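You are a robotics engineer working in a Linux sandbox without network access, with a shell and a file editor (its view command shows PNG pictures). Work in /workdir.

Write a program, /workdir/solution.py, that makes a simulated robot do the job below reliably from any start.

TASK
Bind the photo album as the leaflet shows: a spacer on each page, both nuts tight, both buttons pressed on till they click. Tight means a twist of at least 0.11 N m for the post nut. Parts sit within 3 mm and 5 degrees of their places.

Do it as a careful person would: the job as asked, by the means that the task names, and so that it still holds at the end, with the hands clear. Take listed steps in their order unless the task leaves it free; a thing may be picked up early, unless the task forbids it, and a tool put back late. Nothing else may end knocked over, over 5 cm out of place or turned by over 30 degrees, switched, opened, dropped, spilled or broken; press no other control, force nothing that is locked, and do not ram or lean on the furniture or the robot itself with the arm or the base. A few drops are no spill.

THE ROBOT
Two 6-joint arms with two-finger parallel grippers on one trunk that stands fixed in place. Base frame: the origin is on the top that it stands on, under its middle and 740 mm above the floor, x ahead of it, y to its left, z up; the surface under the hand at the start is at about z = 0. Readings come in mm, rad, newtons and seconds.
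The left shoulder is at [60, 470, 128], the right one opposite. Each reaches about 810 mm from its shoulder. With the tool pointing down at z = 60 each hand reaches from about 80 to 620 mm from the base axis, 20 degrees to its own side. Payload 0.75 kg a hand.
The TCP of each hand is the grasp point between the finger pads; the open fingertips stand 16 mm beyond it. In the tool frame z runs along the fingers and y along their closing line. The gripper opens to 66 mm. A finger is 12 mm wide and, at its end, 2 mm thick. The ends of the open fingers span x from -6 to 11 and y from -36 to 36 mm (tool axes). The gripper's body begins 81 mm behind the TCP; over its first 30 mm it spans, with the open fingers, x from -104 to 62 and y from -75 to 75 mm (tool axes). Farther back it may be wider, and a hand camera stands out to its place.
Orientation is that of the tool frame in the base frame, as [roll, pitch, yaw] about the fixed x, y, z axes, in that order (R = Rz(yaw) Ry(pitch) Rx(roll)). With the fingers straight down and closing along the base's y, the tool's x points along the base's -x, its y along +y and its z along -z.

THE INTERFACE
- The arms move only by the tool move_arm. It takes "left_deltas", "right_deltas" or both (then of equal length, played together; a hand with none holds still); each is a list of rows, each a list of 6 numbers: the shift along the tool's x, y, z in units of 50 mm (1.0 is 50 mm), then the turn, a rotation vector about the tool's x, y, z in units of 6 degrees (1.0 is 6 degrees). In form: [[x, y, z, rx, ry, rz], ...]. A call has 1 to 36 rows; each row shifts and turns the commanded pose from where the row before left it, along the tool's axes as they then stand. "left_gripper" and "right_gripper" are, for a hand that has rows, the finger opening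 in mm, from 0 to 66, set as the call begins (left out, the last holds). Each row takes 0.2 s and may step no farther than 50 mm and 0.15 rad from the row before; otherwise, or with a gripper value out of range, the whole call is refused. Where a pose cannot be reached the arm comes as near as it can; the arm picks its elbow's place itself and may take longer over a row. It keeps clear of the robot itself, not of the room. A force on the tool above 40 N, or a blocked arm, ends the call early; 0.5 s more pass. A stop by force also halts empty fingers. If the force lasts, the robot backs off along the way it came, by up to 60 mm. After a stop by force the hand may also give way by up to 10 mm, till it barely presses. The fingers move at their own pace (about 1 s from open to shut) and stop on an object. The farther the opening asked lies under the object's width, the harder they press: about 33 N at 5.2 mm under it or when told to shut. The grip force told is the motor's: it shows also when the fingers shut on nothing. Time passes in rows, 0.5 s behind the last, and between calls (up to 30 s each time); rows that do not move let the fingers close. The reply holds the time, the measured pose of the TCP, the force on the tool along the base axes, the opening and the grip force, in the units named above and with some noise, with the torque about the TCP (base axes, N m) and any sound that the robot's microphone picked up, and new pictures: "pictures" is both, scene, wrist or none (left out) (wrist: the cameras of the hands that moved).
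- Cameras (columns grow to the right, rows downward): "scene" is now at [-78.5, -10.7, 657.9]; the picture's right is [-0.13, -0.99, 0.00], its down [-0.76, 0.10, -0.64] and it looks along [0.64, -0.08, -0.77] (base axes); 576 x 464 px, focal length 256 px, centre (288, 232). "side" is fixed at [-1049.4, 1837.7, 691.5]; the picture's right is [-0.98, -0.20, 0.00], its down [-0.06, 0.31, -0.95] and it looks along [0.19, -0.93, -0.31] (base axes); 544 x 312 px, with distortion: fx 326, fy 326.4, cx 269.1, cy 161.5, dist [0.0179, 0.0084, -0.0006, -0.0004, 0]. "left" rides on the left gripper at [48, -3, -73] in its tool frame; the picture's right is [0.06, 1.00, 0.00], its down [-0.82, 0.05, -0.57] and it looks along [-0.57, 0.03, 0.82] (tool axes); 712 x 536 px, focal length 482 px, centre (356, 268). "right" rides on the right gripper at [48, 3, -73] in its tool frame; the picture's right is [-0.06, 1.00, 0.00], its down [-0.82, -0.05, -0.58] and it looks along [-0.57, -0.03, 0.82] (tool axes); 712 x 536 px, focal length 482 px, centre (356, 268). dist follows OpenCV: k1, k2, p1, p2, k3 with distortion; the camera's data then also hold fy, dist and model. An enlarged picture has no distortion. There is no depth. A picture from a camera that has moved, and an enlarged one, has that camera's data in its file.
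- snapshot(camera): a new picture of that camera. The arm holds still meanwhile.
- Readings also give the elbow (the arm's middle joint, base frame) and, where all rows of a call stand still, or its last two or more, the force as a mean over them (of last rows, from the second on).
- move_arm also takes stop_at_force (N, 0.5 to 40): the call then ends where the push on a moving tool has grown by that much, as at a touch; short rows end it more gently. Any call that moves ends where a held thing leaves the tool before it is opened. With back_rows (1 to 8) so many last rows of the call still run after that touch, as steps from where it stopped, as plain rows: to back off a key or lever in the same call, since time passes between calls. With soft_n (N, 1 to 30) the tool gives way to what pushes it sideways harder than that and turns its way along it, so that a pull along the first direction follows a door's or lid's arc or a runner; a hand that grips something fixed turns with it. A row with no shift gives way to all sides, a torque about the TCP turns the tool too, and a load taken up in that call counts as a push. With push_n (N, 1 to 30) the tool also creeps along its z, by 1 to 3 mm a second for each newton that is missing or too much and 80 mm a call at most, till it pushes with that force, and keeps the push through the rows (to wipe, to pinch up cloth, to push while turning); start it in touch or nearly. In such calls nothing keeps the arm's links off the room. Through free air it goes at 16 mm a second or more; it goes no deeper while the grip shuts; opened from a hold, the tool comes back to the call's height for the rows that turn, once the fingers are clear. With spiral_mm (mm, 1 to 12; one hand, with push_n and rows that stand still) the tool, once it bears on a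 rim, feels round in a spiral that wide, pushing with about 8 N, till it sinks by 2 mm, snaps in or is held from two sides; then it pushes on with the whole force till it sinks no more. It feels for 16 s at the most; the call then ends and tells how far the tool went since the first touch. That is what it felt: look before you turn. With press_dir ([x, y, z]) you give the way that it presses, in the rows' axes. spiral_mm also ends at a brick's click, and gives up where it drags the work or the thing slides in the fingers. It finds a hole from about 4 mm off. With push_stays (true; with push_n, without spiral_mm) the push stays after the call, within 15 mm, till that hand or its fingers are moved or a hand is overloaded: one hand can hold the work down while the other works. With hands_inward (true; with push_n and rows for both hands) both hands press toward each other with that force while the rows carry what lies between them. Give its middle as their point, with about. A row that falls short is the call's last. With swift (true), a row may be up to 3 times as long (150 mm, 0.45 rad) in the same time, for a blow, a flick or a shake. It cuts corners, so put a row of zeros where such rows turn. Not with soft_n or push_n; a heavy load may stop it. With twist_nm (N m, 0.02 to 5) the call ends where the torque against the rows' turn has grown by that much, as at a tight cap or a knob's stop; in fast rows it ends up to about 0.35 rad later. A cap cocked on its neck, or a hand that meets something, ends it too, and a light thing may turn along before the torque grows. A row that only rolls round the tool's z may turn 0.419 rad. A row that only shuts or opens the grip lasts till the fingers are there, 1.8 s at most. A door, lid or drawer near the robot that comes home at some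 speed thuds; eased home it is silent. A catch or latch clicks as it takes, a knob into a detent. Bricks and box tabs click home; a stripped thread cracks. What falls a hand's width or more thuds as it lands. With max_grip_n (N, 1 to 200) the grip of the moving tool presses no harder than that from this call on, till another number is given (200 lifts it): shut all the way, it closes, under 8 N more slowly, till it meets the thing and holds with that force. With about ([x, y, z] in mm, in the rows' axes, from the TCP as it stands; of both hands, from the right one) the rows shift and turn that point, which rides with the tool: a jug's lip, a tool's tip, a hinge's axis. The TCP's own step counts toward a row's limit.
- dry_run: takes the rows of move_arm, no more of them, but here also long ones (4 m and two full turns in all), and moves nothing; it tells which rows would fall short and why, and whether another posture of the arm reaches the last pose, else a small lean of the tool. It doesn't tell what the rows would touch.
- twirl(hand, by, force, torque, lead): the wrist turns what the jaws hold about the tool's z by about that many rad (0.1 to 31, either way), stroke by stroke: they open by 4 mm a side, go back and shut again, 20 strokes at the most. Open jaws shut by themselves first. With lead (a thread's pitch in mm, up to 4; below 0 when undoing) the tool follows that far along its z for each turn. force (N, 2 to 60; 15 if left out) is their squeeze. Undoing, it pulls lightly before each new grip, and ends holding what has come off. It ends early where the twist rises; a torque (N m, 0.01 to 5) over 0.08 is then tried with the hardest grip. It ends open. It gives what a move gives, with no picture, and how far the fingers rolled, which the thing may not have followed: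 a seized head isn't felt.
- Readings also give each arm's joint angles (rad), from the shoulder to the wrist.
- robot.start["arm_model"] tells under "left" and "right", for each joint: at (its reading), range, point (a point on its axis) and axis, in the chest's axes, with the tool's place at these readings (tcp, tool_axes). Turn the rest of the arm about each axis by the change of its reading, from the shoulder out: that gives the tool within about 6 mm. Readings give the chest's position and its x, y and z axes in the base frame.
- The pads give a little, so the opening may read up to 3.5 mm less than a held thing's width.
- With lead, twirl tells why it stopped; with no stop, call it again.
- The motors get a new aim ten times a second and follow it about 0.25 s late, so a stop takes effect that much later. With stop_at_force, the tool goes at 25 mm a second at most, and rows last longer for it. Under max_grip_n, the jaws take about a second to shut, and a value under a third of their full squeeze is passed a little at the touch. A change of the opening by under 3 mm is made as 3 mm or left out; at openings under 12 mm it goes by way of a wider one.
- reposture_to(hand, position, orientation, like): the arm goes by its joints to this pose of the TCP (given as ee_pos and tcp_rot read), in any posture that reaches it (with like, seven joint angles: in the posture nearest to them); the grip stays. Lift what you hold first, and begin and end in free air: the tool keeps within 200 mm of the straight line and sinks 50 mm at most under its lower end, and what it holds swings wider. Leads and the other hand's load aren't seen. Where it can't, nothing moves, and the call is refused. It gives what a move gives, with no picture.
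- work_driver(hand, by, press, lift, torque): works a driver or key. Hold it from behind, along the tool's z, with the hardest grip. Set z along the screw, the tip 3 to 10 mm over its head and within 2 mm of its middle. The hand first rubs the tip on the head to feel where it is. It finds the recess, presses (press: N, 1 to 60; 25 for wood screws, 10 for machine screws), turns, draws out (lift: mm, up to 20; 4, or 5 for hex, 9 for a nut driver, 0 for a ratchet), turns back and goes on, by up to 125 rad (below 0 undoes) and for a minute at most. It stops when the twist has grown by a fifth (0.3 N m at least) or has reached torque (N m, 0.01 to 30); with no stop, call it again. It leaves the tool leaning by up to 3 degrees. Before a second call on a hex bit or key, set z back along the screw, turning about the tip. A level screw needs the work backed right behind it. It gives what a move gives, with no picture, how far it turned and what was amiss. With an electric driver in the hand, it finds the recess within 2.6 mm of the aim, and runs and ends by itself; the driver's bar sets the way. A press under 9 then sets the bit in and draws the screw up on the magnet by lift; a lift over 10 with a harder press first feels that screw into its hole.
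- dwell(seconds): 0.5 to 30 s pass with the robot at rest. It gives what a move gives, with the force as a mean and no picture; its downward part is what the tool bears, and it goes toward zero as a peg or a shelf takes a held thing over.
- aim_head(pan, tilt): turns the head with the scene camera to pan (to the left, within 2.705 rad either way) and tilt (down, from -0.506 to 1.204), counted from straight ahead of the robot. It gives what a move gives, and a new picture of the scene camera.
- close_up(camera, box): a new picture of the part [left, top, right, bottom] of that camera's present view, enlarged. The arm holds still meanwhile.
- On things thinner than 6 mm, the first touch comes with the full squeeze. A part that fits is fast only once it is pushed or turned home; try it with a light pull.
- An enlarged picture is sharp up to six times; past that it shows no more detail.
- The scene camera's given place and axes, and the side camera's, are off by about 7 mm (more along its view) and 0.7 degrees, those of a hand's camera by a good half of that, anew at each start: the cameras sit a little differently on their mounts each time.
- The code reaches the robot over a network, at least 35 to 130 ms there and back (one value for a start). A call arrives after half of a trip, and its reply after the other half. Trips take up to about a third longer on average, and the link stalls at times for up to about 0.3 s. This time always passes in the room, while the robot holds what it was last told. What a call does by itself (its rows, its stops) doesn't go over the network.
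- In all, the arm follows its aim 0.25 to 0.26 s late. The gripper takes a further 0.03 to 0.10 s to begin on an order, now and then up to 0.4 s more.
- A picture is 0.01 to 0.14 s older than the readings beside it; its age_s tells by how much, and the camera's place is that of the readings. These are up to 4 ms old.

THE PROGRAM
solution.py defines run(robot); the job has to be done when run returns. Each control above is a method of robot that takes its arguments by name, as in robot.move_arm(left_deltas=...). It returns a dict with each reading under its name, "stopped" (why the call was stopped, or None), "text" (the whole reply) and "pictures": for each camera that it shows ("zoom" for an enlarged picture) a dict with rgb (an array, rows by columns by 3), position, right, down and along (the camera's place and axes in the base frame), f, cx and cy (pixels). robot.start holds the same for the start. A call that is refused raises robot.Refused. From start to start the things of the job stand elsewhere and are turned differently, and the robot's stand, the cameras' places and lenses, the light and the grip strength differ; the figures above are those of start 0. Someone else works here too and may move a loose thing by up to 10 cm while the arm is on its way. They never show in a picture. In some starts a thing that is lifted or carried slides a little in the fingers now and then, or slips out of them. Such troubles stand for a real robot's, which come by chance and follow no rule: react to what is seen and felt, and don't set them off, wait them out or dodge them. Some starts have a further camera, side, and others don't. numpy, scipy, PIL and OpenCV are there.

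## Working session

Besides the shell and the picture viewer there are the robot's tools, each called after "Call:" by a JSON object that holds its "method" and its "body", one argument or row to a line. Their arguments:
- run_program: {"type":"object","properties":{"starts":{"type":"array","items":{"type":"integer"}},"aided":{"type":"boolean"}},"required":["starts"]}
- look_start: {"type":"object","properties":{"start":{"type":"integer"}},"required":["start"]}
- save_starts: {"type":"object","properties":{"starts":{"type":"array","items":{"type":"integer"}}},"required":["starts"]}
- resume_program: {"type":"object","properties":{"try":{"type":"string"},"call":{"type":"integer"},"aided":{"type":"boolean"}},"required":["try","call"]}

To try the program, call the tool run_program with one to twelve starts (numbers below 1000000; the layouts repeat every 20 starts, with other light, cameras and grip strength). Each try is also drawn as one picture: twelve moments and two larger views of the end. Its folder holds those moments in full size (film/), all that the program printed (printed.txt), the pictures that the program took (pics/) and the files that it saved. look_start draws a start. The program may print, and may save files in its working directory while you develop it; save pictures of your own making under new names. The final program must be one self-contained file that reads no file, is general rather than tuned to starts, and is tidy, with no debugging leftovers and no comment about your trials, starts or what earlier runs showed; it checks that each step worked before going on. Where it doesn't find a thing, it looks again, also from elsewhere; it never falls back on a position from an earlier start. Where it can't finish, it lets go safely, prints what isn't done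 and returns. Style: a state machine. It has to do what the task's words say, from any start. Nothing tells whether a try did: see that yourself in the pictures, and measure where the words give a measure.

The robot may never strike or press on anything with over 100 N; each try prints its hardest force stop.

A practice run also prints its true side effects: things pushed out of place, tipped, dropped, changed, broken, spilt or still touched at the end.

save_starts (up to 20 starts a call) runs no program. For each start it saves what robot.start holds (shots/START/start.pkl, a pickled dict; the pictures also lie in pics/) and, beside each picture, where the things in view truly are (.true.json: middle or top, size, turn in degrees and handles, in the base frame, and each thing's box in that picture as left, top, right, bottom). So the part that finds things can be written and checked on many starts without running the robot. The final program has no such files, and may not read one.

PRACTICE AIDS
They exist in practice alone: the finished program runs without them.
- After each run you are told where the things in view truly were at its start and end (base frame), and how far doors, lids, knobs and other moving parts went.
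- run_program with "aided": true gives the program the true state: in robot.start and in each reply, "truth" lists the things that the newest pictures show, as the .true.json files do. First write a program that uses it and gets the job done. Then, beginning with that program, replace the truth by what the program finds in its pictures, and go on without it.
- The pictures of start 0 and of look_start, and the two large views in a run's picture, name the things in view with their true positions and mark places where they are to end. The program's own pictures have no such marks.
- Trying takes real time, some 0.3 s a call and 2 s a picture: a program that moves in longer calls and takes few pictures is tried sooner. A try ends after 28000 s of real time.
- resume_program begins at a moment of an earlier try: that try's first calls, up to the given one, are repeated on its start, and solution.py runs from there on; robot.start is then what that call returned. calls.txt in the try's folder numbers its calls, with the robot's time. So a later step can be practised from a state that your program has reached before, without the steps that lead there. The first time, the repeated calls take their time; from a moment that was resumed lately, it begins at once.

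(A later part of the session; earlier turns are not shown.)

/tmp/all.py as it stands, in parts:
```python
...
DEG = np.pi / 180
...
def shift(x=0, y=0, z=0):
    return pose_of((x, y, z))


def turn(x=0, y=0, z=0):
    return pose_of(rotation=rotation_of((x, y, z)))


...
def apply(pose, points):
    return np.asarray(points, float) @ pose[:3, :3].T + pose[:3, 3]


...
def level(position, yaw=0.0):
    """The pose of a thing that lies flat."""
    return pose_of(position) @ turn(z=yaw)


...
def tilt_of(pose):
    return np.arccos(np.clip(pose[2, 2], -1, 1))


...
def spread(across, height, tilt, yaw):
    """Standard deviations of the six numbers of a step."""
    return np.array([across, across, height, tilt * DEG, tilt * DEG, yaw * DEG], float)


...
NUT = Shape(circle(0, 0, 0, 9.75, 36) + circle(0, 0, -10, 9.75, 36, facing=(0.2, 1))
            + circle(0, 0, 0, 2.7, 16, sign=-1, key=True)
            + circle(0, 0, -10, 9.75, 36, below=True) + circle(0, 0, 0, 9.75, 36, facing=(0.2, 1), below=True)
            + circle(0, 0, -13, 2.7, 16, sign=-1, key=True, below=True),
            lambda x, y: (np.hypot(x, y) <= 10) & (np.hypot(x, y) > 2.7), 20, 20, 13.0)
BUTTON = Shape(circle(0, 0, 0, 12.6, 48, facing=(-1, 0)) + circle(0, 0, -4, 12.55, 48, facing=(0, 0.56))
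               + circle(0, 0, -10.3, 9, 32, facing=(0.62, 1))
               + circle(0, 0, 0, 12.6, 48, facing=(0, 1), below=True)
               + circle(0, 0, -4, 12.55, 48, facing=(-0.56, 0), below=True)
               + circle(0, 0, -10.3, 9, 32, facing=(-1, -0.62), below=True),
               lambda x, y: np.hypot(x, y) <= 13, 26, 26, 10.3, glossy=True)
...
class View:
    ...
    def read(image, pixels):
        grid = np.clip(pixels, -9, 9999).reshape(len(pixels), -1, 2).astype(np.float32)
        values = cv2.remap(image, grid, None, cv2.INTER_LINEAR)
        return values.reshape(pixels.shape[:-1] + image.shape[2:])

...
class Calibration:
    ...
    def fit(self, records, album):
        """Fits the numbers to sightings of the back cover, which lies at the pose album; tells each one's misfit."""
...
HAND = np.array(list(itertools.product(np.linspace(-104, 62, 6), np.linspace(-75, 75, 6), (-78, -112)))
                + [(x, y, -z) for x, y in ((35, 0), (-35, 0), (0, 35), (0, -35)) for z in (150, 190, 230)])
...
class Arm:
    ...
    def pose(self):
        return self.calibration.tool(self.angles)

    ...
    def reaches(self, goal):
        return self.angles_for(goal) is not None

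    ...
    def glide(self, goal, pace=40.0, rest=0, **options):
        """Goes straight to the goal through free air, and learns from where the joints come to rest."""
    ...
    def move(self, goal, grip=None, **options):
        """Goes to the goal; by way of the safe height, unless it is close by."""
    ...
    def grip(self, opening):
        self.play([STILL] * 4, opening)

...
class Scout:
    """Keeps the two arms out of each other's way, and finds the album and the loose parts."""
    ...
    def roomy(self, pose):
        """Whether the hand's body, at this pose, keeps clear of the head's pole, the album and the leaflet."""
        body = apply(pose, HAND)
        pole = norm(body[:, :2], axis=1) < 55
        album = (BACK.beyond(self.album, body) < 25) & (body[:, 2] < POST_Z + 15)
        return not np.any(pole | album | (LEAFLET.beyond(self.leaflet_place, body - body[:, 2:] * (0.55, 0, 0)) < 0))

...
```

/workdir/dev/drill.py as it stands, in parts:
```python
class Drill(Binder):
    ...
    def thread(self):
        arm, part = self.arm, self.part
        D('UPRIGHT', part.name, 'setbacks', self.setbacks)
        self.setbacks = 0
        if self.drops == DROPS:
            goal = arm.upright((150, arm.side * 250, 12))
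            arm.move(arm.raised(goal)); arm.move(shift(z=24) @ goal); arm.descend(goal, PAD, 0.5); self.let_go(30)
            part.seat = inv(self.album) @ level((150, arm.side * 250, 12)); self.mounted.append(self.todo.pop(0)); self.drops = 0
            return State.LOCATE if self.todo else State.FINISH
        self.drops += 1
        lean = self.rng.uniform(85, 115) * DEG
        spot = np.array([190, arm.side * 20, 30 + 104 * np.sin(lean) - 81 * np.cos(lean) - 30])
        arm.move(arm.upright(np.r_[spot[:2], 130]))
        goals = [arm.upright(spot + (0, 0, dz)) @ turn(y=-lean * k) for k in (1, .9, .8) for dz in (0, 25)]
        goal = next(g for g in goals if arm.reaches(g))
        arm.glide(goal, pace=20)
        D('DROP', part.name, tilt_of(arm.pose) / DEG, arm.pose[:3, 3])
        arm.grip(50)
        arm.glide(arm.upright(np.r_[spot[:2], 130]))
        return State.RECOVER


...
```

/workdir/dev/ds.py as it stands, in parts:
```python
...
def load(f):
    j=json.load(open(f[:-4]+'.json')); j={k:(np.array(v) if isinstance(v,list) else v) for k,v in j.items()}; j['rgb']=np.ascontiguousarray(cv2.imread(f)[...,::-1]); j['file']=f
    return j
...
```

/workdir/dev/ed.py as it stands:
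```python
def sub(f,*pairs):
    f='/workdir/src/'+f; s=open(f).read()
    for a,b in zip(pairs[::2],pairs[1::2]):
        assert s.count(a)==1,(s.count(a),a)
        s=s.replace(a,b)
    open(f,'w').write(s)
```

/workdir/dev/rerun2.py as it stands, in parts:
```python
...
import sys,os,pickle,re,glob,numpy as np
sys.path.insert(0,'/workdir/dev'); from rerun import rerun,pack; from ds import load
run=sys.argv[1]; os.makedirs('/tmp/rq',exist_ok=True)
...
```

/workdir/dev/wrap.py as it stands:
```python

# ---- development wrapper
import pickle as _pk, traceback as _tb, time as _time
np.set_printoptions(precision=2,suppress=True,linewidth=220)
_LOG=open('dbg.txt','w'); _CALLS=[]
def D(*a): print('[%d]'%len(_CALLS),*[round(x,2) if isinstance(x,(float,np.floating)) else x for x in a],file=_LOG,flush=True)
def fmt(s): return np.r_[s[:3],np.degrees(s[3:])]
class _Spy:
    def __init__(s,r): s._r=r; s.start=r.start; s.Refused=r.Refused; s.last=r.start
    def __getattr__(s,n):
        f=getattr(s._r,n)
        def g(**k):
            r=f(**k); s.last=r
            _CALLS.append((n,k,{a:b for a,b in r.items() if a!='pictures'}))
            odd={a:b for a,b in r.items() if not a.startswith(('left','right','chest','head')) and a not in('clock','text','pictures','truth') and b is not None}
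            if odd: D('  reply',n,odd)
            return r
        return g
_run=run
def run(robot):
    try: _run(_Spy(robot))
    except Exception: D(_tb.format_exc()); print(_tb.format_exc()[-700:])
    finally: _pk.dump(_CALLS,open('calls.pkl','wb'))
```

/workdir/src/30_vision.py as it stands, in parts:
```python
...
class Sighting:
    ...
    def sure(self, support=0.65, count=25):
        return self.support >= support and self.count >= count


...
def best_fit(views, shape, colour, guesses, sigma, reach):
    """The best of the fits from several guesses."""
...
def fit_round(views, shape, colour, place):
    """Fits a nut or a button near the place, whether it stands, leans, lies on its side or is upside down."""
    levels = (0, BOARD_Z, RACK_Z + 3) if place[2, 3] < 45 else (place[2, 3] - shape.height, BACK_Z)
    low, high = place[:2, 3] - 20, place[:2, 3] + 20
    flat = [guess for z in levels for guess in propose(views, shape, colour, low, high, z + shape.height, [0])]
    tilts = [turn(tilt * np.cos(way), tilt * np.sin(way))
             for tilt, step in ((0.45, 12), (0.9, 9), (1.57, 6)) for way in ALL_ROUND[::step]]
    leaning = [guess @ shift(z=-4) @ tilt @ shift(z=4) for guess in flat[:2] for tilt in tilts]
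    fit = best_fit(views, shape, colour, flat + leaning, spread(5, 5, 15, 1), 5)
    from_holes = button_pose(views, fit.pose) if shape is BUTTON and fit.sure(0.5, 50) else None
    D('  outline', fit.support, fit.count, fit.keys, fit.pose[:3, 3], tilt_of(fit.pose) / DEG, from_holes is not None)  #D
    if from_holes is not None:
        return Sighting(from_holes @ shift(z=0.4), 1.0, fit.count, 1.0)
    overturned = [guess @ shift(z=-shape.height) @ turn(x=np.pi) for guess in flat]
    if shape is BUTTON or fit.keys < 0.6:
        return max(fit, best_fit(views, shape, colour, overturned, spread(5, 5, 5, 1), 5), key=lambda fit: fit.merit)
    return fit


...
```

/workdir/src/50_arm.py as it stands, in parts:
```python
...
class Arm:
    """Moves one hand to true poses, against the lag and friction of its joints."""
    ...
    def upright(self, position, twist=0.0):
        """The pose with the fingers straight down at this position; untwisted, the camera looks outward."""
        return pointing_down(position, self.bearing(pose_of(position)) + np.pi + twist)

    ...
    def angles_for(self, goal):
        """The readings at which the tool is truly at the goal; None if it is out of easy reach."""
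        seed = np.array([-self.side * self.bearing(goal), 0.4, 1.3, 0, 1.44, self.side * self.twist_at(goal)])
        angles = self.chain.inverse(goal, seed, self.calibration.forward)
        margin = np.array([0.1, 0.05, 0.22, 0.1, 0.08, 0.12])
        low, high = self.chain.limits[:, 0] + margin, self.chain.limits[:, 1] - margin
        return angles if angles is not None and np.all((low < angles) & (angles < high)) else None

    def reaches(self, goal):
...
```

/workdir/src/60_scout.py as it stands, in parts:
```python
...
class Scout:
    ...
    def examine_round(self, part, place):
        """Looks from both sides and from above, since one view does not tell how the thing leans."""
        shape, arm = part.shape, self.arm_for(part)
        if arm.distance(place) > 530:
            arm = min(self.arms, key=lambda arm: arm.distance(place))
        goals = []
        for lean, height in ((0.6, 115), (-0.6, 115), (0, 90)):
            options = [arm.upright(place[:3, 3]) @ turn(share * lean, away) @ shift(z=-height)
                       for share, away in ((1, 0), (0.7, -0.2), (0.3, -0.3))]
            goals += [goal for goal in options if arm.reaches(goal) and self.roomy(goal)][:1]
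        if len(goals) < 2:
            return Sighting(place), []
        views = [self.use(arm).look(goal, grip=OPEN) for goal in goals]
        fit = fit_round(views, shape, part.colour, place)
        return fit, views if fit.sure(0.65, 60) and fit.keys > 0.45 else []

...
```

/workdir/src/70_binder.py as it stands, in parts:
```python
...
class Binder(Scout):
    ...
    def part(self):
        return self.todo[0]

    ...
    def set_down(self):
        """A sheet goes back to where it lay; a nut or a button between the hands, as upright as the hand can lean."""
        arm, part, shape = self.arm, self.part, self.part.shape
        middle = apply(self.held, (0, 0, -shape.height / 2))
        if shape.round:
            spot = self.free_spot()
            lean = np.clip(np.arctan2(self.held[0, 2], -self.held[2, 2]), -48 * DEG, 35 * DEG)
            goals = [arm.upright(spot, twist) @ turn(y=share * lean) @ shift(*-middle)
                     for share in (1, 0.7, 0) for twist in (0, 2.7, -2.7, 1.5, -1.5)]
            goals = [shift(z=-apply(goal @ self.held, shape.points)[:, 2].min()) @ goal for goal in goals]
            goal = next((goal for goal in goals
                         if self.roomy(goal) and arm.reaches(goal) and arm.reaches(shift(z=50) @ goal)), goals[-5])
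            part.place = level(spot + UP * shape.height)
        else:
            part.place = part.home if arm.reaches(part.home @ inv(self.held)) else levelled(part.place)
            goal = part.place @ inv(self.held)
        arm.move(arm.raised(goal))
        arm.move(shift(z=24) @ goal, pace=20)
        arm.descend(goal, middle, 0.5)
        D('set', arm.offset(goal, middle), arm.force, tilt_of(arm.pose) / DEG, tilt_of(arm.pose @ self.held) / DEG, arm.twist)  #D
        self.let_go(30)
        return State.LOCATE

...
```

```bash
cd /workdir; cat dev/ed.py; cat > /tmp/p.py <<'E'
import sys; sys.path.insert(0,'/workdir/dev')
from ed import sub
sub('50_arm.py', """        low, high = self.chain.limits[:, 0] + margin, self.chain.limits[:, 1] - margin
""", """        low, high = self.chain.limits[:, 0] + margin, self.chain.limits[:, 1] - margin
        low[4] = 0.3        # a wrist that stands straight cannot be steered
""")
sub('70_binder.py', "for twist in (0, 2.7, -2.7, 1.5, -1.5)]", "for twist in (0, 0.8, -0.8, 1.5, -1.5)]")
sub('30_vision.py', """    overturned = [guess @ shift(z=-shape.height) @ turn(x=np.pi) for guess in flat]
    if shape is BUTTON or fit.keys < 0.6:
        return max(fit, best_fit(views, shape, colour, overturned, spread(5, 5, 5, 1), 5), key=lambda fit: fit.merit)
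    return fit
""", """    if shape is NUT and fit.sure(0.8) and fit.keys > 0.6:
        return fit
    overturned = [guess @ shift(z=-shape.height) @ turn(x=np.pi) for guess in flat]
    return max(fit, best_fit(views, shape, colour, overturned, spread(5, 5, 5, 1), 5), key=lambda fit: fit.merit)
""")
sub('60_scout.py', "return fit, views if fit.sure(0.65, 60) and fit.keys > 0.45 else []", "return fit, views if fit.sure(0.58 if shape is NUT else 0.65, 60) and fit.keys > 0.45 else []")
E
python3 /tmp/p.py; cat > dev/e3.py <<'E'
# which set-down poses are reachable for big leans
from lib import *
import lib; lib.D=lambda *a:None
class R: start=pickle.load(open('/workdir/shots/0/start.pkl','rb'))
for hand in ('left','right'):
    arm=Arm(R,hand)
    for spot in ((245,0,12),(200,0,12),(160,0,12),(160,-25*arm.side,12),(245,-25*arm.side,12)):
        for lean in (-48,-34,35):
            row=[]
            for tw in (0,.4,-.4,.8,-.8,1.5,-1.5,2.7):
                g=arm.upright(np.array(spot,float),tw)@turn(y=lean*DEG)
                a=arm.angles_for(g); b=arm.angles_for(shift(z=50)@g); 
                row.append('%12s'%('%.2f/%.2f r%.1f'%(a[4],b[4],a[3]) if a is not None and b is not None else '-'))
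            print(hand,spot,lean,*row)
print(arm.chain.limits)
E
cd dev; python3 e3.py
```

```text
def sub(f,*pairs):
    f='/workdir/src/'+f; s=open(f).read()
    for a,b in zip(pairs[::2],pairs[1::2]):
        assert s.count(a)==1,(s.count(a),a)
        s=s.replace(a,b)
    open(f,'w').write(s)
left (245, 0, 12) -48            - 0.41/0.41 r-1.7 0.41/0.41 r1.7 0.75/0.80 r-1.2 0.75/0.80 r1.2 1.38/1.45 r-0.8 1.38/1.45 r0.8            -
left (245, 0, 12) -34            - 0.42/0.53 r-0.7 0.42/0.53 r0.7 0.72/0.82 r-0.8 0.72/0.82 r0.8 1.26/1.36 r-0.6 1.26/1.36 r0.6            -
left (245, 0, 12) 35            -            -            - 1.92/2.05 r0.4 1.92/2.05 r-0.4 1.38/1.48 r0.6 1.38/1.48 r-0.6 0.43/0.54 r0.8
left (200, 0, 12) -48            - 0.41/0.41 r-1.8 0.41/0.41 r1.8 0.75/0.80 r-1.3 0.75/0.80 r1.3 1.35/1.43 r-0.8 1.35/1.43 r0.8            -
left (200, 0, 12) -34            - 0.40/0.51 r-0.8 0.40/0.51 r0.8 0.70/0.80 r-0.8 0.70/0.80 r0.8 1.23/1.33 r-0.6 1.23/1.33 r0.6            -
left (200, 0, 12) 35            -            -            - 1.84/1.95 r0.4 1.84/1.95 r-0.4 1.35/1.44 r0.6 1.35/1.44 r-0.6 0.42/0.52 r0.9
left (160, 0, 12) -48            - 0.42/0.41 r-1.8 0.42/0.41 r1.8 0.75/0.79 r-1.3 0.75/0.80 r1.3 1.34/1.42 r-0.8 1.34/1.42 r0.8            -
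left (160, 0, 12) -34            - 0.39/0.50 r-0.8 0.39/0.50 r0.8 0.69/0.79 r-0.8 0.69/0.79 r0.8 1.21/1.31 r-0.6 1.21/1.31 r0.6 1.95/2.07 r-0.2
left (160, 0, 12) 35            -            -            - 1.79/1.90 r0.4 1.79/1.90 r-0.4 1.32/1.42 r0.6 1.33/1.42 r-0.6 0.41/0.51 r0.9
left (160, -25, 12) -48            - 0.41/0.41 r-1.7 0.41/0.41 r1.7 0.75/0.80 r-1.2 0.75/0.80 r1.2 1.38/1.45 r-0.8 1.38/1.45 r0.8            -
left (160, -25, 12) -34            - 0.42/0.53 r-0.7 0.42/0.53 r0.7 0.72/0.82 r-0.8 0.72/0.82 r0.8 1.26/1.36 r-0.6 1.26/1.36 r0.6            -
left (160, -25, 12) 35            -            -            - 1.92/2.05 r0.4 1.92/2.05 r-0.4 1.38/1.48 r0.6 1.38/1.48 r-0.6 0.43/0.54 r0.8
left (245, -25, 12) -48            - 0.40/0.41 r-1.6 0.40/0.41 r1.6 0.76/0.81 r-1.2 0.76/0.81 r1.2 1.42/1.49 r-0.8 1.42/1.49 r0.8            -
left (245, -25, 12) -34            - 0.45/0.56 r-0.7 0.45/0.56 r0.7 0.75/0.85 r-0.7 0.75/0.85 r0.7 1.32/1.41 r-0.6 1.32/1.41 r0.6            -
left (245, -25, 12) 35            -            -            -            -            - 1.44/1.54 r0.6 1.44/1.54 r-0.6 0.46/0.57 r0.7
right (245, 0, 12) -48            - 0.41/0.41 r1.7 0.41/0.41 r-1.7 0.75/0.80 r1.2 0.75/0.80 r-1.2 1.38/1.45 r0.8 1.38/1.45 r-0.8            -
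right (245, 0, 12) -34            - 0.42/0.53 r0.7 0.42/0.53 r-0.7 0.72/0.82 r0.8 0.72/0.82 r-0.8 1.26/1.36 r0.6 1.26/1.36 r-0.6            -
right (245, 0, 12) 35            -            -            - 1.92/2.05 r-0.4 1.92/2.05 r0.4 1.38/1.48 r-0.6 1.38/1.48 r0.6 0.43/0.54 r-0.8
right (200, 0, 12) -48            - 0.41/0.41 r1.8 0.42/0.41 r-1.8 0.75/0.80 r1.3 0.75/0.80 r-1.3 1.35/1.43 r0.8 1.35/1.43 r-0.8            -
right (200, 0, 12) -34            - 0.40/0.51 r0.8 0.40/0.51 r-0.8 0.70/0.80 r0.8 0.70/0.80 r-0.8 1.23/1.33 r0.6 1.23/1.33 r-0.6            -
right (200, 0, 12) 35            -            -            - 1.83/1.95 r-0.4 1.83/1.95 r0.4 1.35/1.44 r-0.6 1.35/1.44 r0.6 0.42/0.52 r-0.9
right (160, 0, 12) -48            - 0.42/0.41 r1.8 0.42/0.41 r-1.8 0.75/0.80 r1.3 0.75/0.80 r-1.3 1.34/1.41 r0.8 1.34/1.42 r-0.8            -
right (160, 0, 12) -34            - 0.39/0.50 r0.8 0.39/0.50 r-0.8 0.69/0.79 r0.8 0.69/0.79 r-0.8 1.21/1.31 r0.6 1.21/1.31 r-0.6 1.95/2.07 r0.2
right (160, 0, 12) 35            -            -            - 1.79/1.90 r-0.4 1.79/1.90 r0.4 1.32/1.42 r-0.6 1.32/1.42 r0.6 0.41/0.51 r-0.9
right (160, 25, 12) -48            - 0.41/0.41 r1.7 0.41/0.41 r-1.7 0.75/0.80 r1.2 0.75/0.80 r-1.2 1.38/1.45 r0.8 1.38/1.45 r-0.8            -
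right (160, 25, 12) -34            - 0.42/0.53 r0.7 0.42/0.53 r-0.7 0.72/0.82 r0.8 0.72/0.82 r-0.8 1.26/1.36 r0.6 1.26/1.36 r-0.6            -
right (160, 25, 12) 35            -            -            - 1.92/2.05 r-0.4 1.92/2.05 r0.4 1.38/1.48 r-0.6 1.38/1.48 r0.6 0.43/0.54 r-0.8
right (245, 25, 12) -48            - 0.40/0.41 r1.6 0.40/0.41 r-1.6 0.76/0.81 r1.2 0.76/0.81 r-1.2 1.42/1.49 r0.8 1.42/1.49 r-0.8            -
right (245, 25, 12) -34            - 0.45/0.56 r0.7 0.45/0.56 r-0.7 0.75/0.85 r0.7 0.75/0.85 r-0.7 1.31/1.41 r0.6 1.32/1.41 r-0.6            -
right (245, 25, 12) 35            -            -            -            -            - 1.44/1.54 r-0.6 1.44/1.54 r0.6 0.46/0.57 r-0.7
[[-3.05  3.05]
 [-1.82  1.22]
 [ 0.03  3.11]
 [-3.05  3.05]
 [-1.83  2.2 ]
 [-3.05  3.05]]
```

```bash
cd /workdir; cat > /tmp/p.py <<'E'
import sys; sys.path.insert(0,'/workdir/dev')
from ed import sub
sub('70_binder.py', "for twist in (0, 0.8, -0.8, 1.5, -1.5)]", "for twist in (0, 1.5, -1.5, 0.8, -0.8)]")
s=open('/workdir/dev/drill.py').read()
a=s.index("        lean = self.rng"); b=s.index("        arm.grip(50)")
s=s[:a]+"""        lean = self.rng.uniform(100, 135) * DEG
        spot = np.array([170, arm.side * 60, 150.])
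        tw = -arm.side * 1.5
        tw = max((1.5, -1.5), key=lambda tw: apply(arm.upright(spot, tw) @ turn(y=-lean), (0, 0, -200))[0])
        arm.move(arm.upright(spot + (0, 0, 20), tw))
        goals = [arm.upright(spot + (0, 0, dz), tw) @ turn(y=-lean * k) for k in (1, .9, .8, .7) for dz in (0, 25, 50)]
        goal = next(g for g in goals if arm.reaches(g) and self.roomy(g) and apply(g, HAND)[:, 2].min() > 45)
        arm.glide(goal, pace=20)
        D('DROP', part.name, tilt_of(arm.pose) / DEG, arm.pose[:3, 3])
"""+s[b:].replace("arm.glide(arm.upright(np.r_[spot[:2], 130]))","arm.glide(arm.upright(spot + (0, 0, 20), tw))")
open('/workdir/dev/drill.py','w').write(s)
E
python3 /tmp/p.py; cat > dev/e4.py <<'E'
from lib import *
class R: start=pickle.load(open('/workdir/shots/0/start.pkl','rb'))
sc=Scout(R); sc.album=level((375,-30,22),-np.pi/2)
for arm in sc.arms:
  for lean in np.radians([90,100,115,135]):
    spot = np.array([170, arm.side * 60, 150.])
    tw = max((1.5, -1.5), key=lambda tw: apply(arm.upright(spot, tw) @ turn(y=-lean), (0, 0, -200))[0])
    goals = [arm.upright(spot + (0, 0, dz), tw) @ turn(y=-lean * k) for k in (1, .9, .8, .7) for dz in (0, 25, 50)]
    g=next((g for g in goals if arm.reaches(g) and sc.roomy(g) and apply(g, HAND)[:, 2].min() > 45),None)
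    print(arm.hand,lean/DEG,tw,None if g is None else (tilt_of(g)/DEG,g[2,3],arm.angles_for(g).round(2)))
E
cd dev; python3 e4.py
```

```text
left 90.0 -1.5 (np.float64(90.00000000000001), np.float64(150.0), array([ 0.86,  0.62,  1.63,  1.32,  1.86, -2.29]))
left 100.0 -1.5 (np.float64(80.00000000000001), np.float64(150.0), array([ 0.86,  0.69,  1.64,  1.44,  1.96, -2.32]))
left 115.0 -1.5 (np.float64(65.0), np.float64(175.0), array([ 0.9 ,  0.74,  1.66,  1.65,  2.11, -2.3 ]))
left 135.0 -1.5 (np.float64(72.00000000000001), np.float64(150.0), array([ 0.88,  0.75,  1.64,  1.53,  2.04, -2.34]))
right 90.0 1.5 (np.float64(90.00000000000001), np.float64(150.0), array([ 0.86,  0.62,  1.63,  1.32,  1.86, -2.29]))
right 100.0 1.5 (np.float64(80.00000000000001), np.float64(150.0), array([ 0.86,  0.69,  1.64,  1.44,  1.96, -2.32]))
right 115.0 1.5 (np.float64(76.50000000000001), np.float64(175.0), array([ 0.87,  0.66,  1.64,  1.5 ,  2.  , -2.27]))
right 135.0 1.5 (np.float64(72.00000000000001), np.float64(200.0), array([ 0.88,  0.63,  1.65,  1.59,  2.04, -2.22]))
```

```bash
cd /workdir; cat src/[1-7]*.py dev/drill.py dev/wrap.py > solution.py; python3 -m py_compile solution.py
```

```text
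(no output)
```

Call:
{"method": "run_program", "body": {
  "starts": [0,2,4,7,9,12,15,18],
  "aided": true
}}

```text
start 0: the program ran to its end; ended at 605 s after 208 calls; force stops 0; side effects: al nut0 is still touched; picture: runs/031_start0/film.png
truly, at the start (base frame, mm): album page middle [352.0, -279.0, 19.0], turned -89.0 degrees; spacer strip middle [405.0, 392.0, 18.0], turned 0.0 degrees; album page middle [270.0, 222.0, 19.0], turned -90.0 degrees; spacer strip middle [405.0, 362.0, 18.0], turned 0.0 degrees; album page middle [450.0, 222.0, 19.0], turned -90.0 degrees; spacer strip middle [405.0, 332.0, 18.0], turned 0.0 degrees; album page middle [262.0, -280.0, 19.0], turned -89.0 degrees; spacer strip middle [398.0, -395.0, 18.0], turned 1.0 degrees; album page middle [360.0, 222.0, 19.0], turned -90.0 degrees; spacer strip middle [399.0, -437.0, 18.0], turned 1.0 degrees; front cover middle [442.0, -278.0, 21.0], turned -89.0 degrees; post nut middle [292.0, 370.0, 14.0], turned -90.0 degrees; post nut middle [163.0, 148.0, 7.0], turned -20.0 degrees; snap button middle [305.0, -477.0, 6.0], turned -11.0 degrees; snap button middle [174.0, -208.0, 6.0], turned -5.0 degrees; back cover middle [375.0, -30.0, 39.0], turned -90.0 degrees
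truly, at the end (base frame, mm): album page middle [352.0, -279.0, 19.0], turned -89.0 degrees; spacer strip middle [405.0, 392.0, 18.0], turned 0.0 degrees; album page middle [270.0, 222.0, 19.0], turned -90.0 degrees; spacer strip middle [405.0, 362.0, 18.0], turned 0.0 degrees; album page middle [450.0, 222.0, 19.0], turned -90.0 degrees; spacer strip middle [405.0, 332.0, 18.0], turned 0.0 degrees; album page middle [262.0, -280.0, 19.0], turned -89.0 degrees; spacer strip middle [398.0, -395.0, 18.0], turned 1.0 degrees; album page middle [360.0, 222.0, 19.0], turned -90.0 degrees; spacer strip middle [399.0, -437.0, 18.0], turned 1.0 degrees; front cover middle [442.0, -278.0, 21.0], turned -89.0 degrees; post nut middle [168.0, 60.0, 158.0], turned 133.0 degrees; post nut middle [163.0, 148.0, 7.0], turned -20.0 degrees; snap button middle [305.0, -477.0, 6.0], turned -11.0 degrees; snap button middle [114.0, -45.0, 6.0], turned 108.0 degrees; right page board middle [353.0, -327.0, 8.0], turned -89.0 degrees
Traceback (most recent call last):
  File "solution.py", line 1693, in run
    try: _run(_Spy(robot))
         ~~~~^^^^^^^^^^^^^
  File "solution.py", line 1672, in run
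    Drill(robot).run()
    ~~~~~~~~~~~~~~~~^^
  File "solution.py", line 1235, in run
    state = getattr(self, state.name.lower())()
  File "solution.py", line 1660, in thread
    goal = next(g for g in goals if arm.reaches(g) and self.roomy(g) and apply(g, HAND)[:, 2].min() > 45)
StopIteration

start 2: the program ran to its end; ended at 1018 s after 429 calls; force stops 0; side effects: none; picture: runs/031_start2/film.png
truly, at the start (base frame, mm): album page middle [356.0, -270.0, 19.0], turned -87.0 degrees; spacer strip middle [412.0, 363.0, 18.0], turned -1.0 degrees; album page middle [273.0, 196.0, 19.0], turned -91.0 degrees; spacer strip middle [411.0, 333.0, 18.0], turned -1.0 degrees; album page middle [453.0, 192.0, 19.0], turned -91.0 degrees; spacer strip middle [410.0, 303.0, 18.0], turned -1.0 degrees; album page middle [266.0, -275.0, 19.0], turned -87.0 degrees; spacer strip middle [406.0, -384.0, 18.0], turned 3.0 degrees; album page middle [363.0, 194.0, 19.0], turned -91.0 degrees; spacer strip middle [408.0, -426.0, 18.0], turned 3.0 degrees; front cover middle [446.0, -266.0, 21.0], turned -87.0 degrees; post nut middle [298.0, 344.0, 14.0], turned -91.0 degrees; post nut middle [211.0, 342.0, 7.0], turned -84.0 degrees; snap button middle [297.0, -413.0, 13.0], turned -87.0 degrees; snap button middle [132.0, -256.0, 6.0], turned 1.0 degrees; back cover middle [375.0, -30.0, 39.0], turned -90.0 degrees
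truly, at the end (base frame, mm): album page middle [356.0, -270.0, 19.0], turned -87.0 degrees; spacer strip middle [411.0, 364.0, 18.0], turned -1.0 degrees; album page middle [274.0, 199.0, 19.0], turned -95.0 degrees; spacer strip middle [411.0, 334.0, 18.0], turned -1.0 degrees; album page middle [452.0, 193.0, 19.0], turned -91.0 degrees; spacer strip middle [410.0, 304.0, 18.0], turned -1.0 degrees; album page middle [266.0, -275.0, 19.0], turned -87.0 degrees; spacer strip middle [406.0, -384.0, 18.0], turned 3.0 degrees; album page middle [362.0, 195.0, 19.0], turned -91.0 degrees; spacer strip middle [408.0, -426.0, 18.0], turned 3.0 degrees; front cover middle [446.0, -266.0, 21.0], turned -87.0 degrees; post nut middle [152.0, 260.0, 7.0], turned -33.0 degrees; post nut middle [211.0, 342.0, 7.0], turned -84.0 degrees; snap button middle [297.0, -413.0, 13.0], turned -87.0 degrees; snap button middle [90.0, -21.0, 6.0], turned -53.0 degrees; right page board middle [358.0, -318.0, 8.0], turned -87.0 degrees
the left nut, pick: it is no longer there
The album is bound.

start 4: the program ran to its end; ended at 787 s after 297 calls; force stops 0; side effects: al nut0 is still touched; picture: runs/031_start4/film.png
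truly, at the start (base frame, mm): album page middle [365.0, -256.0, 19.0], turned -92.0 degrees; spacer strip middle [412.0, 385.0, 18.0], turned 0.0 degrees; album page middle [276.0, 216.0, 19.0], turned -90.0 degrees; spacer strip middle [412.0, 355.0, 18.0], turned 0.0 degrees; album page middle [456.0, 215.0, 19.0], turned -90.0 degrees; spacer strip middle [412.0, 325.0, 18.0], turned 0.0 degrees; album page middle [275.0, -253.0, 19.0], turned -92.0 degrees; spacer strip middle [406.0, -373.0, 18.0], turned -2.0 degrees; album page middle [366.0, 215.0, 19.0], turned -90.0 degrees; spacer strip middle [405.0, -415.0, 18.0], turned -2.0 degrees; front cover middle [455.0, -259.0, 21.0], turned -92.0 degrees; post nut middle [299.0, 363.0, 14.0], turned -90.0 degrees; post nut middle [238.0, 400.0, 14.0], turned 38.0 degrees; snap button middle [294.0, -394.0, 13.0], turned -92.0 degrees; snap button middle [153.0, -308.0, 6.0], turned -175.0 degrees; back cover middle [375.0, -30.0, 39.0], turned -90.0 degrees
truly, at the end (base frame, mm): album page middle [365.0, -256.0, 19.0], turned -92.0 degrees; spacer strip middle [412.0, 385.0, 18.0], turned 0.0 degrees; album page middle [276.0, 216.0, 19.0], turned -90.0 degrees; spacer strip middle [412.0, 355.0, 18.0], turned 0.0 degrees; album page middle [456.0, 215.0, 19.0], turned -90.0 degrees; spacer strip middle [412.0, 325.0, 18.0], turned 0.0 degrees; album page middle [275.0, -253.0, 19.0], turned -92.0 degrees; spacer strip middle [406.0, -373.0, 18.0], turned -2.0 degrees; album page middle [366.0, 215.0, 19.0], turned -90.0 degrees; spacer strip middle [405.0, -415.0, 18.0], turned -2.0 degrees; front cover middle [455.0, -259.0, 21.0], turned -92.0 degrees; post nut middle [167.0, 61.0, 160.0], turned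 -97.0 degrees; post nut middle [238.0, 400.0, 14.0], turned 38.0 degrees; snap button middle [294.0, -394.0, 13.0], turned -92.0 degrees; snap button middle [65.0, -11.0, 6.0], turned -160.0 degrees; right page board middle [363.0, -304.0, 8.0], turned -92.0 degrees
Traceback (most recent call last):
  File "solution.py", line 1693, in run
    try: _run(_Spy(robot))
         ~~~~^^^^^^^^^^^^^
  File "solution.py", line 1672, in run
    Drill(robot).run()
    ~~~~~~~~~~~~~~~~^^
  File "solution.py", line 1235, in run
    state = getattr(self, state.name.lower())()
  File "solution.py", line 1660, in thread
    goal = next(g for g in goals if arm.reaches(g) and self.roomy(g) and apply(g, HAND)[:, 2].min() > 45)
StopIteration

start 7: the program ran to its end; ended at 1121 s after 407 calls; force stops 0; side effects: none; picture: runs/031_start7/film.png
truly, at the start (base frame, mm): album page middle [360.0, -282.0, 19.0], turned -90.0 degrees; spacer strip middle [407.0, 369.0, 18.0], turned 1.0 degrees; album page middle [276.0, 196.0, 19.0], turned -89.0 degrees; spacer strip middle [408.0, 339.0, 18.0], turned 1.0 degrees; album page middle [456.0, 200.0, 19.0], turned -89.0 degrees; spacer strip middle [409.0, 309.0, 18.0], turned 1.0 degrees; album page middle [270.0, -282.0, 19.0], turned -90.0 degrees; spacer strip middle [405.0, -398.0, 18.0], turned 0.0 degrees; album page middle [366.0, 198.0, 19.0], turned -89.0 degrees; spacer strip middle [405.0, -440.0, 18.0], turned 0.0 degrees; front cover middle [450.0, -282.0, 21.0], turned -90.0 degrees; post nut middle [295.0, 344.0, 14.0], turned -89.0 degrees; post nut middle [160.0, 230.0, 7.0], turned -76.0 degrees; snap button middle [294.0, -422.0, 13.0], turned -90.0 degrees; snap button middle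 [179.0, -365.0, 6.0], turned 100.0 degrees; back cover middle [375.0, -30.0, 39.0], turned -90.0 degrees
truly, at the end (base frame, mm): album page middle [360.0, -282.0, 19.0], turned -90.0 degrees; spacer strip middle [407.0, 369.0, 18.0], turned 1.0 degrees; album page middle [276.0, 196.0, 19.0], turned -89.0 degrees; spacer strip middle [408.0, 339.0, 18.0], turned 1.0 degrees; album page middle [456.0, 200.0, 19.0], turned -89.0 degrees; spacer strip middle [409.0, 309.0, 18.0], turned 1.0 degrees; album page middle [270.0, -282.0, 19.0], turned -90.0 degrees; spacer strip middle [405.0, -398.0, 18.0], turned 0.0 degrees; album page middle [366.0, 198.0, 19.0], turned -89.0 degrees; spacer strip middle [405.0, -440.0, 18.0], turned 0.0 degrees; front cover middle [450.0, -282.0, 21.0], turned -90.0 degrees; post nut middle [88.0, 39.0, 7.0], turned -139.0 degrees; post nut middle [107.0, 47.0, 7.0], turned -103.0 degrees; snap button middle [294.0, -422.0, 13.0], turned -90.0 degrees; snap button middle [82.0, -26.0, 6.0], turned -84.0 degrees; right page board middle [360.0, -330.0, 8.0], turned -90.0 degrees
the left nut, pick: it is no longer there
the left nut, pick: it is no longer there
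Not done: the left nut.

start 9: the program ran to its end; ended at 503 s after 233 calls; force stops 0; side effects: none; picture: runs/031_start9/film.png
truly, at the start (base frame, mm): album page middle [360.0, -282.0, 19.0], turned -90.0 degrees; spacer strip middle [413.0, 402.0, 18.0], turned -2.0 degrees; album page middle [273.0, 236.0, 19.0], turned -92.0 degrees; spacer strip middle [412.0, 372.0, 18.0], turned -2.0 degrees; album page middle [453.0, 231.0, 19.0], turned -92.0 degrees; spacer strip middle [411.0, 342.0, 18.0], turned -2.0 degrees; album page middle [270.0, -282.0, 19.0], turned -90.0 degrees; spacer strip middle [405.0, -398.0, 18.0], turned 0.0 degrees; album page middle [363.0, 234.0, 19.0], turned -92.0 degrees; spacer strip middle [405.0, -440.0, 18.0], turned 0.0 degrees; front cover middle [450.0, -282.0, 21.0], turned -90.0 degrees; post nut middle [298.0, 350.0, 14.0], turned 138.0 degrees; post nut middle [123.0, 307.0, 7.0], turned 36.0 degrees; snap button middle [294.0, -422.0, 13.0], turned -90.0 degrees; snap button middle [201.0, -196.0, 6.0], turned -5.0 degrees; back cover middle [375.0, -30.0, 39.0], turned -90.0 degrees
truly, at the end (base frame, mm): album page middle [360.0, -282.0, 19.0], turned -90.0 degrees; spacer strip middle [413.0, 402.0, 18.0], turned -2.0 degrees; album page middle [273.0, 236.0, 19.0], turned -92.0 degrees; spacer strip middle [412.0, 372.0, 18.0], turned -2.0 degrees; album page middle [453.0, 231.0, 19.0], turned -92.0 degrees; spacer strip middle [411.0, 342.0, 18.0], turned -2.0 degrees; album page middle [270.0, -282.0, 19.0], turned -90.0 degrees; spacer strip middle [405.0, -398.0, 18.0], turned 0.0 degrees; album page middle [363.0, 234.0, 19.0], turned -92.0 degrees; spacer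 strip middle [405.0, -440.0, 18.0], turned 0.0 degrees; front cover middle [450.0, -282.0, 21.0], turned -90.0 degrees; post nut middle [150.0, 260.0, 7.0], turned -116.0 degrees; post nut middle [123.0, 307.0, 7.0], turned 36.0 degrees; snap button middle [294.0, -422.0, 13.0], turned -90.0 degrees; snap button middle [144.0, -247.0, 6.0], turned -56.0 degrees; right page board middle [360.0, -330.0, 8.0], turned -90.0 degrees
the left nut, thread: stopped in row 15 (left hand): the held thing left the tool; the commanded pose is now the measured one
The album is bound.

start 12: the program ran to its end; ended at 526 s after 222 calls; force stops 0; side effects: al nut1 is still touched; picture: runs/031_start12/film.png
truly, at the start (base frame, mm): album page middle [360.0, -282.0, 19.0], turned -90.0 degrees; spacer strip middle [410.0, 374.0, 18.0], turned -3.0 degrees; album page middle [267.0, 211.0, 19.0], turned -93.0 degrees; spacer strip middle [409.0, 344.0, 18.0], turned -3.0 degrees; album page middle [447.0, 202.0, 19.0], turned -93.0 degrees; spacer strip middle [407.0, 314.0, 18.0], turned -3.0 degrees; album page middle [270.0, -282.0, 19.0], turned -90.0 degrees; spacer strip middle [405.0, -398.0, 18.0], turned 0.0 degrees; album page middle [357.0, 207.0, 19.0], turned -93.0 degrees; spacer strip middle [405.0, -440.0, 18.0], turned 0.0 degrees; front cover middle [450.0, -282.0, 21.0], turned -90.0 degrees; post nut middle [296.0, 358.0, 14.0], turned -93.0 degrees; post nut middle [224.0, 336.0, 14.0], turned -51.0 degrees; snap button middle [312.0, -479.0, 6.0], turned -26.0 degrees; snap button middle [120.0, -223.0, 6.0], turned -178.0 degrees; right page board middle [360.0, -330.0, 8.0], turned -90.0 degrees
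truly, at the end (base frame, mm): album page middle [360.0, -282.0, 19.0], turned -90.0 degrees; spacer strip middle [410.0, 374.0, 18.0], turned -3.0 degrees; album page middle [267.0, 211.0, 19.0], turned -93.0 degrees; spacer strip middle [409.0, 344.0, 18.0], turned -3.0 degrees; album page middle [447.0, 202.0, 19.0], turned -93.0 degrees; spacer strip middle [407.0, 314.0, 18.0], turned -3.0 degrees; album page middle [270.0, -282.0, 19.0], turned -90.0 degrees; spacer strip middle [405.0, -398.0, 18.0], turned 0.0 degrees; album page middle [357.0, 207.0, 19.0], turned -93.0 degrees; spacer strip middle [405.0, -440.0, 18.0], turned 0.0 degrees; front cover middle [450.0, -282.0, 21.0], turned -90.0 degrees; post nut middle [168.0, 42.0, 10.0], turned -71.0 degrees; post nut middle [180.0, 49.0, 155.0], turned 134.0 degrees; snap button middle [312.0, -479.0, 6.0], turned -26.0 degrees; snap button middle [157.0, -268.0, 6.0], turned 60.0 degrees; right page board middle [360.0, -330.0, 8.0], turned -90.0 degrees
Traceback (most recent call last):
  File "solution.py", line 1693, in run
    try: _run(_Spy(robot))
         ~~~~^^^^^^^^^^^^^
  File "solution.py", line 1672, in run
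    Drill(robot).run()
    ~~~~~~~~~~~~~~~~^^
  File "solution.py", line 1235, in run
    state = getattr(self, state.name.lower())()
  File "solution.py", line 1660, in thread
    goal = next(g for g in goals if arm.reaches(g) and self.roomy(g) and apply(g, HAND)[:, 2].min() > 45)
StopIteration

start 15: the program ran to its end; ended at 646 s after 230 calls; force stops 0; side effects: al nut0 is still touched; picture: runs/031_start15/film.png
truly, at the start (base frame, mm): album page middle [334.0, -309.0, 19.0], turned -98.0 degrees; spacer strip middle [413.0, 395.0, 18.0], turned 0.0 degrees; album page middle [278.0, 225.0, 19.0], turned -90.0 degrees; spacer strip middle [413.0, 365.0, 18.0], turned 0.0 degrees; album page middle [458.0, 225.0, 19.0], turned -90.0 degrees; spacer strip middle [413.0, 335.0, 18.0], turned 0.0 degrees; album page middle [245.0, -297.0, 19.0], turned -98.0 degrees; spacer strip middle [363.0, -430.0, 18.0], turned -8.0 degrees; album page middle [368.0, 225.0, 19.0], turned -90.0 degrees; spacer strip middle [358.0, -471.0, 18.0], turned -8.0 degrees; front cover middle [424.0, -321.0, 21.0], turned -98.0 degrees; post nut middle [300.0, 373.0, 14.0], turned -90.0 degrees; post nut middle [117.0, 207.0, 7.0], turned 150.0 degrees; snap button middle [477.0, -354.0, 9.0], turned -106.0 degrees; snap button middle [238.0, -480.0, 13.0], turned 30.0 degrees; back cover middle [375.0, -30.0, 39.0], turned -90.0 degrees
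truly, at the end (base frame, mm): album page middle [334.0, -309.0, 19.0], turned -98.0 degrees; spacer strip middle [413.0, 395.0, 18.0], turned 0.0 degrees; album page middle [278.0, 225.0, 19.0], turned -90.0 degrees; spacer strip middle [413.0, 365.0, 18.0], turned 0.0 degrees; album page middle [458.0, 225.0, 19.0], turned -90.0 degrees; spacer strip middle [413.0, 335.0, 18.0], turned 0.0 degrees; album page middle [245.0, -297.0, 19.0], turned -98.0 degrees; spacer strip middle [363.0, -430.0, 18.0], turned -8.0 degrees; album page middle [368.0, 225.0, 19.0], turned -90.0 degrees; spacer strip middle [358.0, -471.0, 18.0], turned -8.0 degrees; front cover middle [424.0, -321.0, 21.0], turned -98.0 degrees; post nut middle [167.0, 70.0, 151.0], turned 133.0 degrees; post nut middle [117.0, 207.0, 7.0], turned 150.0 degrees; snap button middle [477.0, -354.0, 9.0], turned -106.0 degrees; snap button middle [80.0, -25.0, 6.0], turned -142.0 degrees; right page board middle [328.0, -356.0, 8.0], turned -98.0 degrees
the yellow button, pick: it is no longer there
Traceback (most recent call last):
  File "solution.py", line 1693, in run
    try: _run(_Spy(robot))
         ~~~~^^^^^^^^^^^^^
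  File "solution.py", line 1672, in run
    Drill(robot).run()
    ~~~~~~~~~~~~~~~~^^
  File "solution.py", line 1235, in run
    state = getattr(self, state.name.lower())()
  File "solution.py", line 1660, in thread
    goal = next(g for g in goals if arm.reaches(g) and self.roomy(g) and apply(g, HAND)[:, 2].min() > 45)
StopIteration

start 18: the program ran to its end; ended at 738 s after 282 calls; force stops 0; side effects: al nut0 is still touched; picture: runs/031_start18/film.png
truly, at the start (base frame, mm): album page middle [360.0, -282.0, 19.0], turned -90.0 degrees; spacer strip middle [405.0, 392.0, 18.0], turned 0.0 degrees; album page middle [270.0, 222.0, 19.0], turned -90.0 degrees; spacer strip middle [405.0, 362.0, 18.0], turned 0.0 degrees; album page middle [450.0, 222.0, 19.0], turned -90.0 degrees; spacer strip middle [405.0, 332.0, 18.0], turned 0.0 degrees; album page middle [270.0, -282.0, 19.0], turned -90.0 degrees; spacer strip middle [405.0, -398.0, 18.0], turned 0.0 degrees; album page middle [360.0, 222.0, 19.0], turned -90.0 degrees; spacer strip middle [405.0, -440.0, 18.0], turned 0.0 degrees; front cover middle [450.0, -282.0, 21.0], turned -90.0 degrees; post nut middle [292.0, 370.0, 14.0], turned -90.0 degrees; post nut middle [173.0, 207.0, 7.0], turned -127.0 degrees; snap button middle [335.0, -479.0, 6.0], turned -57.0 degrees; snap button middle [165.0, -231.0, 6.0], turned -179.0 degrees; right page board middle [360.0, -330.0, 8.0], turned -90.0 degrees
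truly, at the end (base frame, mm): album page middle [360.0, -282.0, 19.0], turned -90.0 degrees; spacer strip middle [405.0, 392.0, 18.0], turned 0.0 degrees; album page middle [270.0, 222.0, 19.0], turned -90.0 degrees; spacer strip middle [405.0, 362.0, 18.0], turned 0.0 degrees; album page middle [450.0, 222.0, 19.0], turned -90.0 degrees; spacer strip middle [405.0, 332.0, 18.0], turned 0.0 degrees; album page middle [270.0, -282.0, 19.0], turned -90.0 degrees; spacer strip middle [405.0, -398.0, 18.0], turned 0.0 degrees; album page middle [360.0, 222.0, 19.0], turned -90.0 degrees; spacer strip middle [405.0, -440.0, 18.0], turned 0.0 degrees; front cover middle [450.0, -282.0, 21.0], turned -90.0 degrees; post nut middle [151.0, 61.0, 161.0], turned -135.0 degrees; post nut middle [173.0, 207.0, 7.0], turned -127.0 degrees; snap button middle [335.0, -479.0, 6.0], turned -57.0 degrees; snap button middle [69.0, -23.0, 6.0], turned 135.0 degrees; right page board middle [360.0, -330.0, 8.0], turned -90.0 degrees
Traceback (most recent call last):
  File "solution.py", line 1693, in run
    try: _run(_Spy(robot))
         ~~~~^^^^^^^^^^^^^
  File "solution.py", line 1672, in run
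    Drill(robot).run()
    ~~~~~~~~~~~~~~~~^^
  File "solution.py", line 1235, in run
    state = getattr(self, state.name.lower())()
  File "solution.py", line 1660, in thread
    goal = next(g for g in goals if arm.reaches(g) and self.roomy(g) and apply(g, HAND)[:, 2].min() > 45)
StopIteration
```

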